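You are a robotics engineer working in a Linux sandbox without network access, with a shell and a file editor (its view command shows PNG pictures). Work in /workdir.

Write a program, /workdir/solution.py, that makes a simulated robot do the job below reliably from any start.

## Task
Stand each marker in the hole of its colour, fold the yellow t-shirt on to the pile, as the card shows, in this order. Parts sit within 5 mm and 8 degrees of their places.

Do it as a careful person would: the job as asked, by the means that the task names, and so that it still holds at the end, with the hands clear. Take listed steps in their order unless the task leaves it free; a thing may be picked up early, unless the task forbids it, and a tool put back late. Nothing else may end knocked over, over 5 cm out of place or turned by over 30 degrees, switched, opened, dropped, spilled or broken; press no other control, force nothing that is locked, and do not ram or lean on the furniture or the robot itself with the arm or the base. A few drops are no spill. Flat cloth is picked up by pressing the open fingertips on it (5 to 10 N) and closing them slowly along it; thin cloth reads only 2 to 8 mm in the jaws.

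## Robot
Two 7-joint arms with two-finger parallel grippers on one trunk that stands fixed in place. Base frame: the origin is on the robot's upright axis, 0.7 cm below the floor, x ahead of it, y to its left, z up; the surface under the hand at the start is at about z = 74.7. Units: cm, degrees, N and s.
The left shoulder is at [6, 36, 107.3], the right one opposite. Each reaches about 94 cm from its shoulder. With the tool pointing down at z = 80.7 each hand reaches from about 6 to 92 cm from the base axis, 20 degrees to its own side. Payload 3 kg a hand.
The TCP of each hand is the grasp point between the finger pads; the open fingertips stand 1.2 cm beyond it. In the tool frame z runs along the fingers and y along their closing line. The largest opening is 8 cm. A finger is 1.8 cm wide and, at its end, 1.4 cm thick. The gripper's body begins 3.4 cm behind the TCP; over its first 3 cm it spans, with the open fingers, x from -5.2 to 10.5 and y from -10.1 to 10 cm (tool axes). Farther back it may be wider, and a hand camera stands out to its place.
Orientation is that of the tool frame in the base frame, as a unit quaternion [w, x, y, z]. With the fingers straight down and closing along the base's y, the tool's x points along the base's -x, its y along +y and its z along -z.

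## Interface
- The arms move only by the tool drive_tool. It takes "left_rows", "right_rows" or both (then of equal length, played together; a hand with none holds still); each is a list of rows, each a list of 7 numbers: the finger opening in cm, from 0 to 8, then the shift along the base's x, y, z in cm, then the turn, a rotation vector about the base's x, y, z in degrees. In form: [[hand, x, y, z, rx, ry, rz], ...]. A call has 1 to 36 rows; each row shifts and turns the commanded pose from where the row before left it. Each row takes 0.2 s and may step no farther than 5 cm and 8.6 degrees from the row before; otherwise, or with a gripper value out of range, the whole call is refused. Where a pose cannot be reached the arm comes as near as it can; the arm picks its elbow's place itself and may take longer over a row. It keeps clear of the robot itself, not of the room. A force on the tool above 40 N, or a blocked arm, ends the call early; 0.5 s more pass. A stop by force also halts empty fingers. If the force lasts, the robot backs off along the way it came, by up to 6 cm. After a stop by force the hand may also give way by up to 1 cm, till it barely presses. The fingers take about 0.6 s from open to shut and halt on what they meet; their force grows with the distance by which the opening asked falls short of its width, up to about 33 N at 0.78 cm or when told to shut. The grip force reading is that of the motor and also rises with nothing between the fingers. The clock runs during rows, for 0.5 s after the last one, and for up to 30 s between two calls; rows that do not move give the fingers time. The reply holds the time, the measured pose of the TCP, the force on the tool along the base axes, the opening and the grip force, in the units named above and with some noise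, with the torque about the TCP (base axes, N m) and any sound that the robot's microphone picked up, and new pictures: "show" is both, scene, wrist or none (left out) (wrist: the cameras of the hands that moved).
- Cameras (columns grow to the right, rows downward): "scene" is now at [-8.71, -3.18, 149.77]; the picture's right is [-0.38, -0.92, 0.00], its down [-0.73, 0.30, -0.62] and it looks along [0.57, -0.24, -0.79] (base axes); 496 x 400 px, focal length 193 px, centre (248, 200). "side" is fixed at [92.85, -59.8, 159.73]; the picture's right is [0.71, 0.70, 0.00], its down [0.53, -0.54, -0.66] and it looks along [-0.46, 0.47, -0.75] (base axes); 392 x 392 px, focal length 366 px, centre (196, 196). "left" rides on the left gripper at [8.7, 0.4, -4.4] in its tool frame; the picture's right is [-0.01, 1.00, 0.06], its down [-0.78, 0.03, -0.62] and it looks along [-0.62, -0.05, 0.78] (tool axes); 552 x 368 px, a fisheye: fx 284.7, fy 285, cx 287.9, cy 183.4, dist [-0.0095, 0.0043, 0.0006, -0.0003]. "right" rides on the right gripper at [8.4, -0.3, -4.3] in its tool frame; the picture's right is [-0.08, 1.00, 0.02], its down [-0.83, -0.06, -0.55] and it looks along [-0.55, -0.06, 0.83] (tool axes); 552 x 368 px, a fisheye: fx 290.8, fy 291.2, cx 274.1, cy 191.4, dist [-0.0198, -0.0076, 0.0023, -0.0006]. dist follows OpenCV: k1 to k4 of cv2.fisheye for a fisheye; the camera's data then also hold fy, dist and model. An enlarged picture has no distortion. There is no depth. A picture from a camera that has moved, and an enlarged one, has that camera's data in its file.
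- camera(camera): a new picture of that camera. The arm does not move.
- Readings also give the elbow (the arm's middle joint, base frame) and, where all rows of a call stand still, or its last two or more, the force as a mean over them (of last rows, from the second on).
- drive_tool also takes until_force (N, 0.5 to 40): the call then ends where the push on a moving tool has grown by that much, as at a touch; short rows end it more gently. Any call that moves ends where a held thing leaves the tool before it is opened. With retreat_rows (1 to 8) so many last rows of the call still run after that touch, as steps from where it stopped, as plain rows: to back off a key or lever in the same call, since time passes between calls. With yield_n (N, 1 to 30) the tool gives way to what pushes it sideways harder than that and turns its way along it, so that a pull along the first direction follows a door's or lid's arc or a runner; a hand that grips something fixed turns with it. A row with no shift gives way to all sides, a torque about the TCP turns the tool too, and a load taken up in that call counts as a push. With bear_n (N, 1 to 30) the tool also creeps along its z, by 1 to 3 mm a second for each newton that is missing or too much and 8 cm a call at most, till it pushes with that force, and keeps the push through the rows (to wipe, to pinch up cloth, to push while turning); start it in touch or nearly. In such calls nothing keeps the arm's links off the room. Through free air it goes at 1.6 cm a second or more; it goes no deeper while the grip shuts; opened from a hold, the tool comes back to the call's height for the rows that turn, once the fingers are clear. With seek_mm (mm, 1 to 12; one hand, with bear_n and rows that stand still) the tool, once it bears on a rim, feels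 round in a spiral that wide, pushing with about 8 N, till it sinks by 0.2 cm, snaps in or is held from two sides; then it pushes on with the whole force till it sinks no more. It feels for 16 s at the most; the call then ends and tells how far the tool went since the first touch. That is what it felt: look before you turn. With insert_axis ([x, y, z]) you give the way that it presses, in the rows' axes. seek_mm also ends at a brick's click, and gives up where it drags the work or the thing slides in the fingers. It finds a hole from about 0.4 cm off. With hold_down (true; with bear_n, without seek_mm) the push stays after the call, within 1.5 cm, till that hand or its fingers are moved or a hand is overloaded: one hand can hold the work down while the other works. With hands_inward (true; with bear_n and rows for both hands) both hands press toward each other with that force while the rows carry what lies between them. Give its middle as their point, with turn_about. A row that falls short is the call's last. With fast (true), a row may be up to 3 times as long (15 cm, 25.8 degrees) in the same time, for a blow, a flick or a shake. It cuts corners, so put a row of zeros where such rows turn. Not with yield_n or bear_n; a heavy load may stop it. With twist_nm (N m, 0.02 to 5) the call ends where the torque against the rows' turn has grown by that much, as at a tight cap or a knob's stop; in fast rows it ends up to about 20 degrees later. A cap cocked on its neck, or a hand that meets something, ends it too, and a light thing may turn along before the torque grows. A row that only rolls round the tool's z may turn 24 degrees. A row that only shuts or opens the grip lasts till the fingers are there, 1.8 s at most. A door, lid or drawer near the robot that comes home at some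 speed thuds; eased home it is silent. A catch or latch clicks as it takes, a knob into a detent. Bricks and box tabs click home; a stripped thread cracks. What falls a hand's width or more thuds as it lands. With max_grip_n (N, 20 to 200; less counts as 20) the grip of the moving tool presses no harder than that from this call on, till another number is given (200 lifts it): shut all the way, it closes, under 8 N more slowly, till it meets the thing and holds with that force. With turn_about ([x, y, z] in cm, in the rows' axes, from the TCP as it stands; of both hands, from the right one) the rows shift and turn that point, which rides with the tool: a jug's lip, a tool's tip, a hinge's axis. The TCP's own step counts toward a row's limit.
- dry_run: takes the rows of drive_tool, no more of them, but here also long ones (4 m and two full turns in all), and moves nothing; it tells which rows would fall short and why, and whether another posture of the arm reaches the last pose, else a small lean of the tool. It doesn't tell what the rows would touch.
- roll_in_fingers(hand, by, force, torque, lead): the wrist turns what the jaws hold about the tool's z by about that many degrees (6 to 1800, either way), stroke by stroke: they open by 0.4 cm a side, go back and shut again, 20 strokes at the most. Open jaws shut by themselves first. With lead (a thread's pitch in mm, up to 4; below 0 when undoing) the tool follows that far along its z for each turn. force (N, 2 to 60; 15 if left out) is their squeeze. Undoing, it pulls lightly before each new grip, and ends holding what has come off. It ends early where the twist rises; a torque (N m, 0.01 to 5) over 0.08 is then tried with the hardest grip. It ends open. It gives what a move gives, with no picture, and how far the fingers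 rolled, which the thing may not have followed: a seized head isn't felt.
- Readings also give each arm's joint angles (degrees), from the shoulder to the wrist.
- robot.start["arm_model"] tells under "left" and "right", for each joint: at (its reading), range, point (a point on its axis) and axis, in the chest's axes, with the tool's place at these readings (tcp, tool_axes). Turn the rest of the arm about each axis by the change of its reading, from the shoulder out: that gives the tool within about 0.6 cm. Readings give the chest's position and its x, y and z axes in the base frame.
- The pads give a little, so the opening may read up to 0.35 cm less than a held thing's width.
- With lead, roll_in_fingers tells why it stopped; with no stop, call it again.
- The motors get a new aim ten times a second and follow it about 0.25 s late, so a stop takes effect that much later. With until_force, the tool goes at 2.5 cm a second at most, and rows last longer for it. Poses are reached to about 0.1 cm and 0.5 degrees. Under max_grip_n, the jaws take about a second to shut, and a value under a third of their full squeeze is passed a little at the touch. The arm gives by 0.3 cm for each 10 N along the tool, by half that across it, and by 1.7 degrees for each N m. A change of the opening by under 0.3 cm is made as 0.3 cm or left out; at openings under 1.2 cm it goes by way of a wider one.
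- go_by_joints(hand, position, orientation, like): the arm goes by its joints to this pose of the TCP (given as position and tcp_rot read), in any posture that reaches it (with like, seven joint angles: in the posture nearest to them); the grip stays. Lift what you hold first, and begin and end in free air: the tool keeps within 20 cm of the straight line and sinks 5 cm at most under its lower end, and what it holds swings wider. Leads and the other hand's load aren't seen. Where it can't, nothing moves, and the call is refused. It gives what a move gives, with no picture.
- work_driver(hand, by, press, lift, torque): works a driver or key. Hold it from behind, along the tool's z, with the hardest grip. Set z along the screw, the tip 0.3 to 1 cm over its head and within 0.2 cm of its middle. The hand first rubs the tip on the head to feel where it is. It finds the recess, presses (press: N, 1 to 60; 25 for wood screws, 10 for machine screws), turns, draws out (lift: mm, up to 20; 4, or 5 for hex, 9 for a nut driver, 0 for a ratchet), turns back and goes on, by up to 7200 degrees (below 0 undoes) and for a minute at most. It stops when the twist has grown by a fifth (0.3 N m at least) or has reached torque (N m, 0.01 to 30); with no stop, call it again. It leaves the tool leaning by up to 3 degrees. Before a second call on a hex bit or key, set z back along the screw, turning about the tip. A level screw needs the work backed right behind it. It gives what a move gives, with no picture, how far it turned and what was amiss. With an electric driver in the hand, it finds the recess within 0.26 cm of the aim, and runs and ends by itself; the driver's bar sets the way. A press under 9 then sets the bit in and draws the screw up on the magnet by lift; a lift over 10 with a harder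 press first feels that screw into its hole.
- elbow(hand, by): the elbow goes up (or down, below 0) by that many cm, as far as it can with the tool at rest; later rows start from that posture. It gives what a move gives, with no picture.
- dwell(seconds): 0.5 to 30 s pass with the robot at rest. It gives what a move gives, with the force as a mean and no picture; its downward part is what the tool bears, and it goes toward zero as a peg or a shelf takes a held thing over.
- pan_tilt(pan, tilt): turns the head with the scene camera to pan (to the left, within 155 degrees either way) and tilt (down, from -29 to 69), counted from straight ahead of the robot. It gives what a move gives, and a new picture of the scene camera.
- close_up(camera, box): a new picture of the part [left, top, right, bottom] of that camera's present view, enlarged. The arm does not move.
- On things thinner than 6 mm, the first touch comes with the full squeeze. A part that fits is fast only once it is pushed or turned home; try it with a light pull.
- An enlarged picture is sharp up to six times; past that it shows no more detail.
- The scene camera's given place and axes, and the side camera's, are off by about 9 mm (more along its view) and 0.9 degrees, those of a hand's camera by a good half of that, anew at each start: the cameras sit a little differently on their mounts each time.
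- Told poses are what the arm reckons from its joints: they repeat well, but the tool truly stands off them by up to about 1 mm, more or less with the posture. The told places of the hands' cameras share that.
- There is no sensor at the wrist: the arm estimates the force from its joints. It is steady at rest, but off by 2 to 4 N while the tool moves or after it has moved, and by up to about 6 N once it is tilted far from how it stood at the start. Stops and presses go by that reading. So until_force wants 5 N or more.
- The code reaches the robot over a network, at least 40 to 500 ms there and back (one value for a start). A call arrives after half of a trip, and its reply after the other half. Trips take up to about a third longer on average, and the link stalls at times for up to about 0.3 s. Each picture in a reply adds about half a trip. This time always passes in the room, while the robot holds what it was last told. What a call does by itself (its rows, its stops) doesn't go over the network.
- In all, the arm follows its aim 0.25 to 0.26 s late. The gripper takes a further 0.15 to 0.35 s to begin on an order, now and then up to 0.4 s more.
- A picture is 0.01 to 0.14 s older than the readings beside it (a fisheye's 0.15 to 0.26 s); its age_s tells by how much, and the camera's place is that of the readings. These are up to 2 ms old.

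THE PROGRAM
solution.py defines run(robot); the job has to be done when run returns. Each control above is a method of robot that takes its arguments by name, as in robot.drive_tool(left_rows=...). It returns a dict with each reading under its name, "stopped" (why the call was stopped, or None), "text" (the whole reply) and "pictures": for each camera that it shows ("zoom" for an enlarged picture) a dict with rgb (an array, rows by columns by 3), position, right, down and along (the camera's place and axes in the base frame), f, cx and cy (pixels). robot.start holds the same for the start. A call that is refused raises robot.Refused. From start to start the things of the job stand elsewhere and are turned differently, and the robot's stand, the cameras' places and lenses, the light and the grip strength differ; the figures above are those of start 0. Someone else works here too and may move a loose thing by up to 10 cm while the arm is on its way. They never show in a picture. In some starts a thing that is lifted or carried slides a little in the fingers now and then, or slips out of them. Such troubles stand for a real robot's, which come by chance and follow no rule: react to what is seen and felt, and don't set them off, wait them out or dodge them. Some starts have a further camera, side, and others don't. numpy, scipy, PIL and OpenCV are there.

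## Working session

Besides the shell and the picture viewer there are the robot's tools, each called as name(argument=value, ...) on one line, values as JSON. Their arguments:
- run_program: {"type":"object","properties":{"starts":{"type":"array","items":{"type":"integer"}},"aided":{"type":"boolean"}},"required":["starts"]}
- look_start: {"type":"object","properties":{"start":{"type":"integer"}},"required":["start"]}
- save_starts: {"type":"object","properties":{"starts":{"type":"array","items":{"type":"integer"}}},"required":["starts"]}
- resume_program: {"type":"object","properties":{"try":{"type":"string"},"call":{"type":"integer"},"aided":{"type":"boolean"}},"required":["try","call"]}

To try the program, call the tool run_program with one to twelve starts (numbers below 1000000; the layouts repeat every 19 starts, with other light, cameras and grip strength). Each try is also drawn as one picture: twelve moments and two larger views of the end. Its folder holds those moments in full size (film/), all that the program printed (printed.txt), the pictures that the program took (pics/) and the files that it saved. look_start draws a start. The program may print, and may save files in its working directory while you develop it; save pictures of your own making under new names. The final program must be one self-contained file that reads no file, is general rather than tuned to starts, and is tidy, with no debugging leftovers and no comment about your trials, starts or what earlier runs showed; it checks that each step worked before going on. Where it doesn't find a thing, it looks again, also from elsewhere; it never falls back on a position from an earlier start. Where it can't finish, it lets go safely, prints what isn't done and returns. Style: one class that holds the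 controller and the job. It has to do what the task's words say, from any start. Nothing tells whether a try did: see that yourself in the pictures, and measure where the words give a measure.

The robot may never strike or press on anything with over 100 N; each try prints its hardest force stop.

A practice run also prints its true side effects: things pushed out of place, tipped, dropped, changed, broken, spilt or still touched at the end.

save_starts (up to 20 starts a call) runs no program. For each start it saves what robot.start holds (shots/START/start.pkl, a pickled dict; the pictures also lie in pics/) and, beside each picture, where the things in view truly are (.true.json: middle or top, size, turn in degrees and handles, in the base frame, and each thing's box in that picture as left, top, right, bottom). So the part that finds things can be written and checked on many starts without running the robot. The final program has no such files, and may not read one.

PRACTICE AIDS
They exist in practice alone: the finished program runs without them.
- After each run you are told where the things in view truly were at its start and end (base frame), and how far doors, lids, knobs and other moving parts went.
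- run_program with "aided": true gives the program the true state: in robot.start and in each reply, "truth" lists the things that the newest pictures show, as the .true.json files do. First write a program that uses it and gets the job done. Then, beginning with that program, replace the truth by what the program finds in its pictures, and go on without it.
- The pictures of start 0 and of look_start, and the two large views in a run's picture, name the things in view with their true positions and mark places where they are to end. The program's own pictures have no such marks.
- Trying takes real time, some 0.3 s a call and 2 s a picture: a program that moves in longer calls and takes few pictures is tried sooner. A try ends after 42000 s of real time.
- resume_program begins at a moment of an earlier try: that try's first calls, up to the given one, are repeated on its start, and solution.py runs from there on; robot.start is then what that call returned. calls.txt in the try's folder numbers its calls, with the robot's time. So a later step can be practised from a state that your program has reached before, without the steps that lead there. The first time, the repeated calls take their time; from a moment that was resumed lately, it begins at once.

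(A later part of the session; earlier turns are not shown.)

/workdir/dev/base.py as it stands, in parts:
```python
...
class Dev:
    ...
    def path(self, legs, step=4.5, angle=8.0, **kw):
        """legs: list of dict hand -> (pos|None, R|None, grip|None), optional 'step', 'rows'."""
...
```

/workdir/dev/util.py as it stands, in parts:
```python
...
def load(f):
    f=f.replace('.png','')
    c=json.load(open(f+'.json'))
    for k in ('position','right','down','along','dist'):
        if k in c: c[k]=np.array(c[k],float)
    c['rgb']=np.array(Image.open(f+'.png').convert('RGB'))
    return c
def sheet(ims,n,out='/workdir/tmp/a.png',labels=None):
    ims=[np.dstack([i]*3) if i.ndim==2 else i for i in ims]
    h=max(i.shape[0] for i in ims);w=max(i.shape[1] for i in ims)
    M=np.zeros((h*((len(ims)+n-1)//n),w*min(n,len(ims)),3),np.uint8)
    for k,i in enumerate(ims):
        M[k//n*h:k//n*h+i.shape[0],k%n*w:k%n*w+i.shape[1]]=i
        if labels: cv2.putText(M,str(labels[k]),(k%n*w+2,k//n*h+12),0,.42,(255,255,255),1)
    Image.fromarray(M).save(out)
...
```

View /workdir/tmp/a.png

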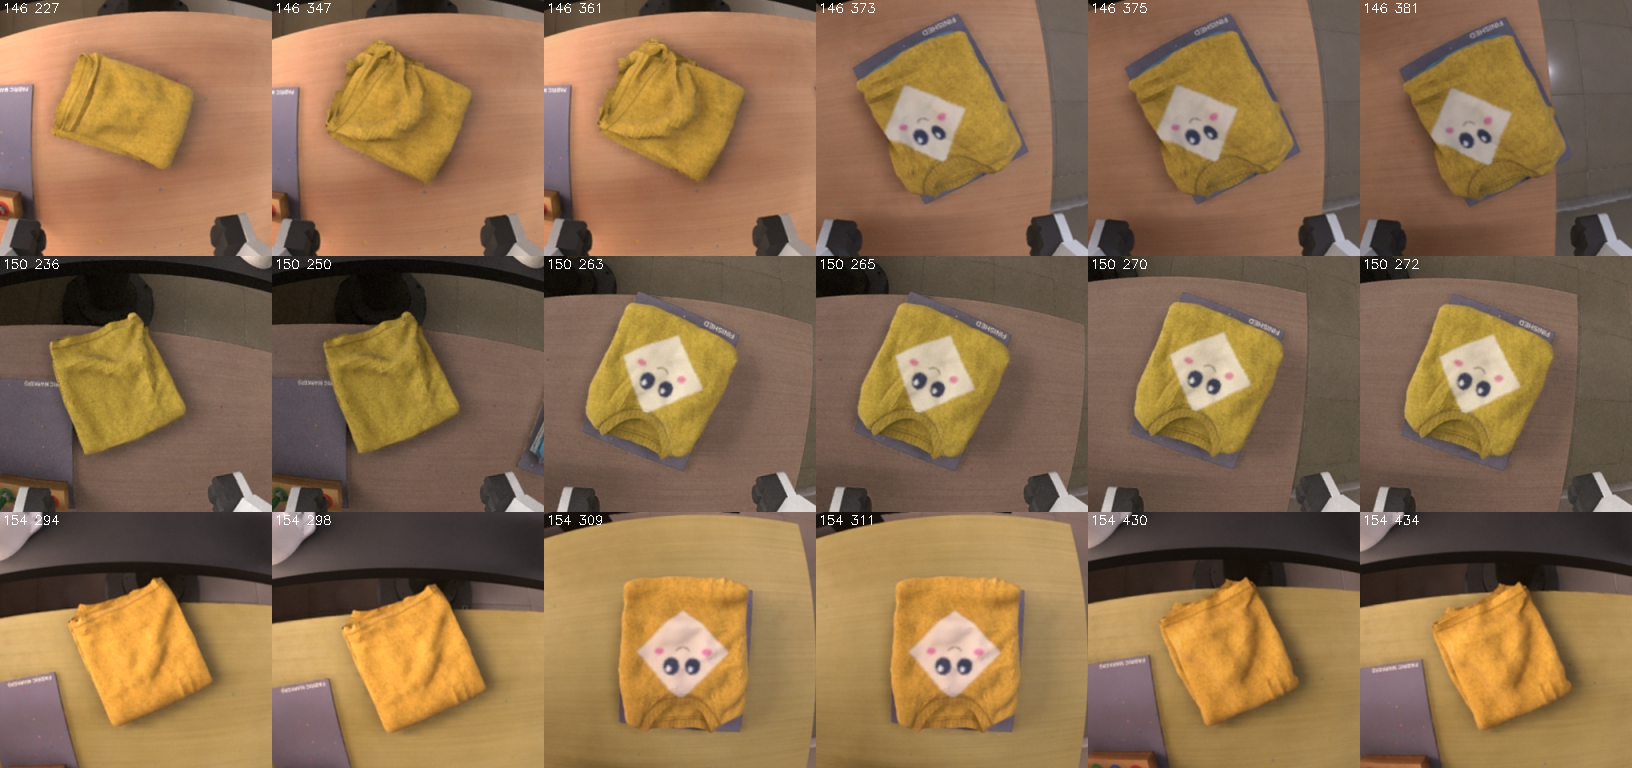

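View /workdir/runs/049_start154/film.png

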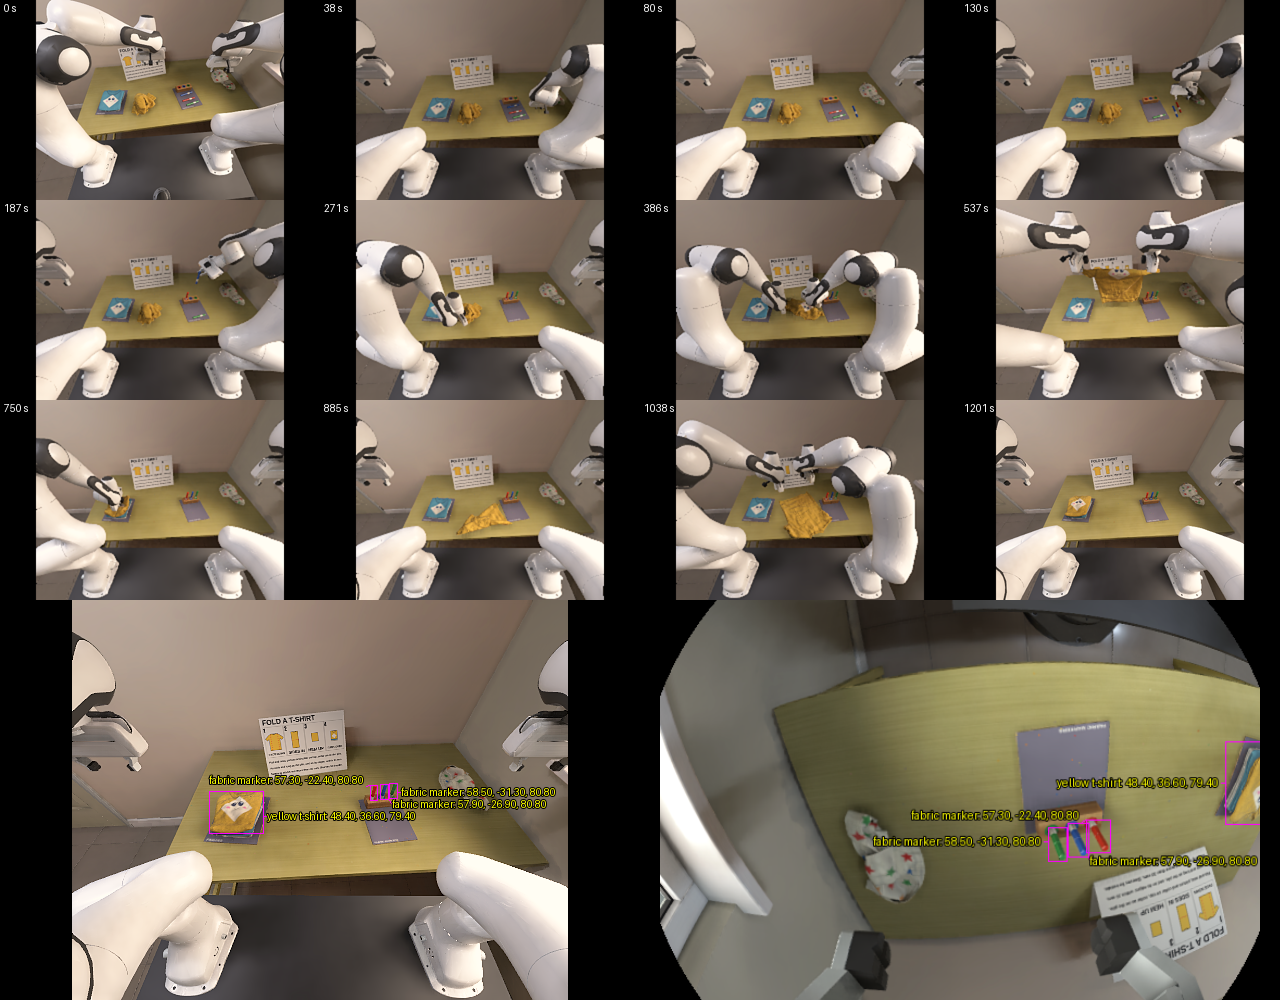

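```bash
cd /workdir; cmp solution.py runs/049_start143/solution.py && echo "solution.py is the tested file"; grep -n -i "open(\|pickle\|imwrite\|truth\|print(\|import \|^class \|todo\|debug" solution.py; grep -n "#" solution.py | grep -v "# ---" | cut -c1-150; python3 - <<'E'
import ast,re
s=open('/workdir/solution.py').read(); t=ast.parse(s)
names=[n.name for n in ast.walk(t) if isinstance(n,ast.FunctionDef)]
print('unused:',[n for n in names if len(re.findall(r'\b'+n+r'\b',s))<2])
E
cd dev; cat > fin5.py <<'E'
from util import *
num=lambda f:int(os.path.basename(f).split('_')[0])
r='/workdir/runs/049_start153'
left=sorted((f for f in glob.glob(r+'/pics/*_left.png') if '/000_' not in f),key=num)
fs=[f for f in sorted(glob.glob(r+'/pics/*.png'),key=num) if num(f)>num(left[6])][:48]
sheet([cv2.resize(load(f)['rgb'],(200,160),interpolation=cv2.INTER_AREA) for f in fs],8,labels=[num(f) for f in fs])
E
python3 fin5.py
```

```text
solution.py is the tested file
7:from contextlib import suppress
8:from functools import partial
9:from itertools import permutations
10:from types import SimpleNamespace
12:import cv2
13:import numpy as np
14:from scipy import ndimage, optimize
15:from scipy.spatial.transform import Rotation
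534:class Job:
1996:        print("Not done: " + "; ".join(undone) if undone else "Done.")
21:TIP = 1.2                                 # from the TCP to the fingertips
22:HAND_CAMERA = np.array([8.5, 0.0, -4.3])  # in the tool frame
23:PILE_HEIGHT = 4.6                         # with its board
24:STAND_HEIGHT = 4.7                        # with its board
25:MARKER_TILT = 30                          # lean of the hand that takes a marker
26:PATIENCE = 2400                           # seconds, after which the shirt is folded anew just once more
335:# Points on the underside of a hand, in the tool frame: fingers, body, cable and camera.
343:# Half of the flat shirt, as (toward the collar, to the left) from its middle.
347:TWINS = np.array([[1, 1], [1, -1]])                       # a corner and its mirror image
348:COLLAR_EDGE = [0, 2.5, 4.9, 9], [0.2, -0.1, -1.1, 1.4]   # out from the neck, and toward the hem
1224:            hanging = np.ptp(grid[..., 2]) > 1   # then the cloth hides too much of the table
1842:                else:   # the fingers came down on the pile, or beside the board
unused: ['__init__']
```

View /workdir/tmp/a.png

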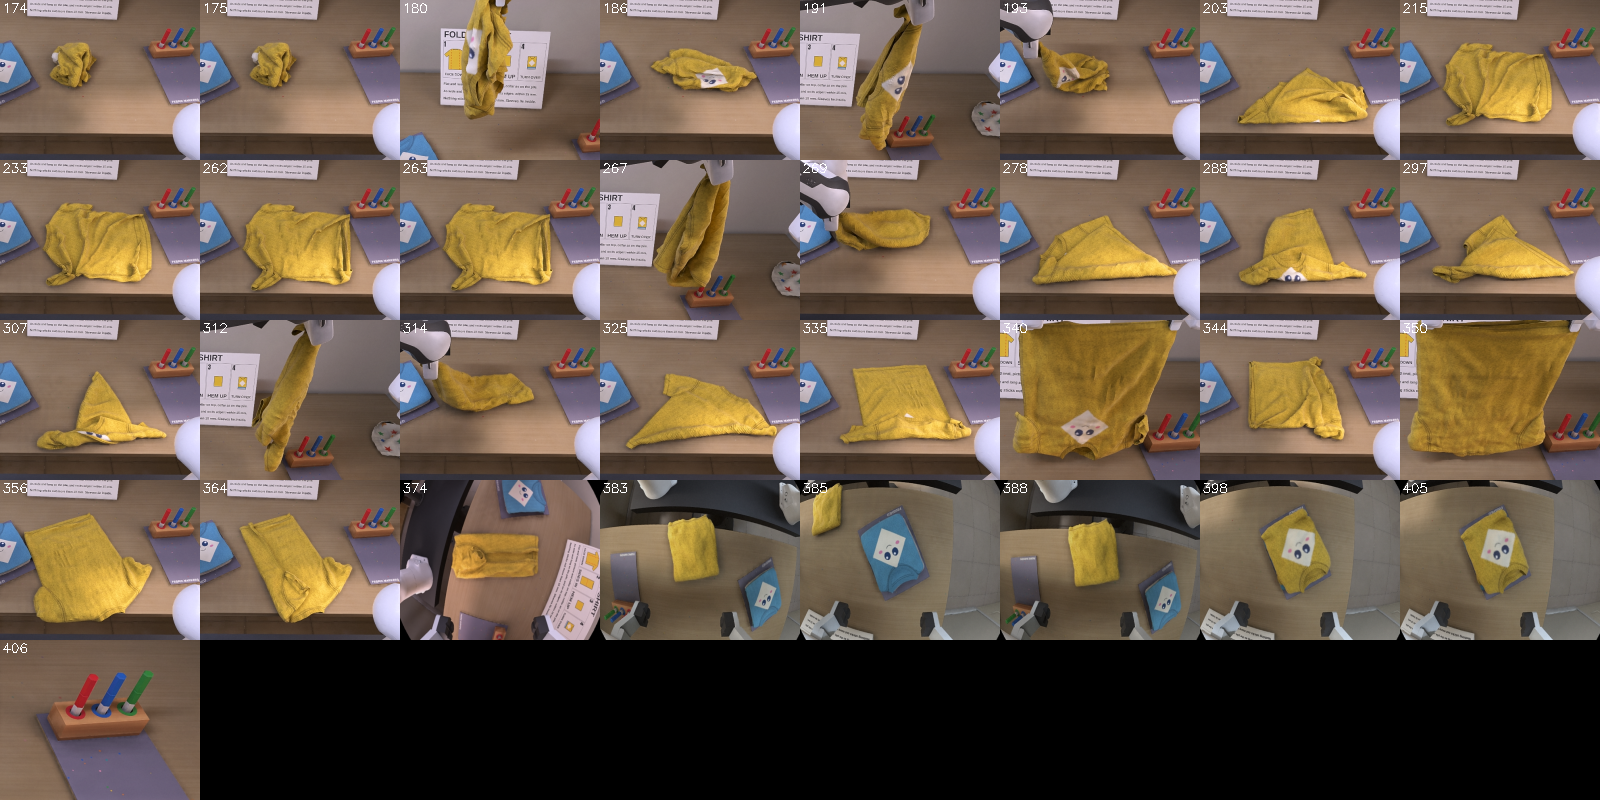

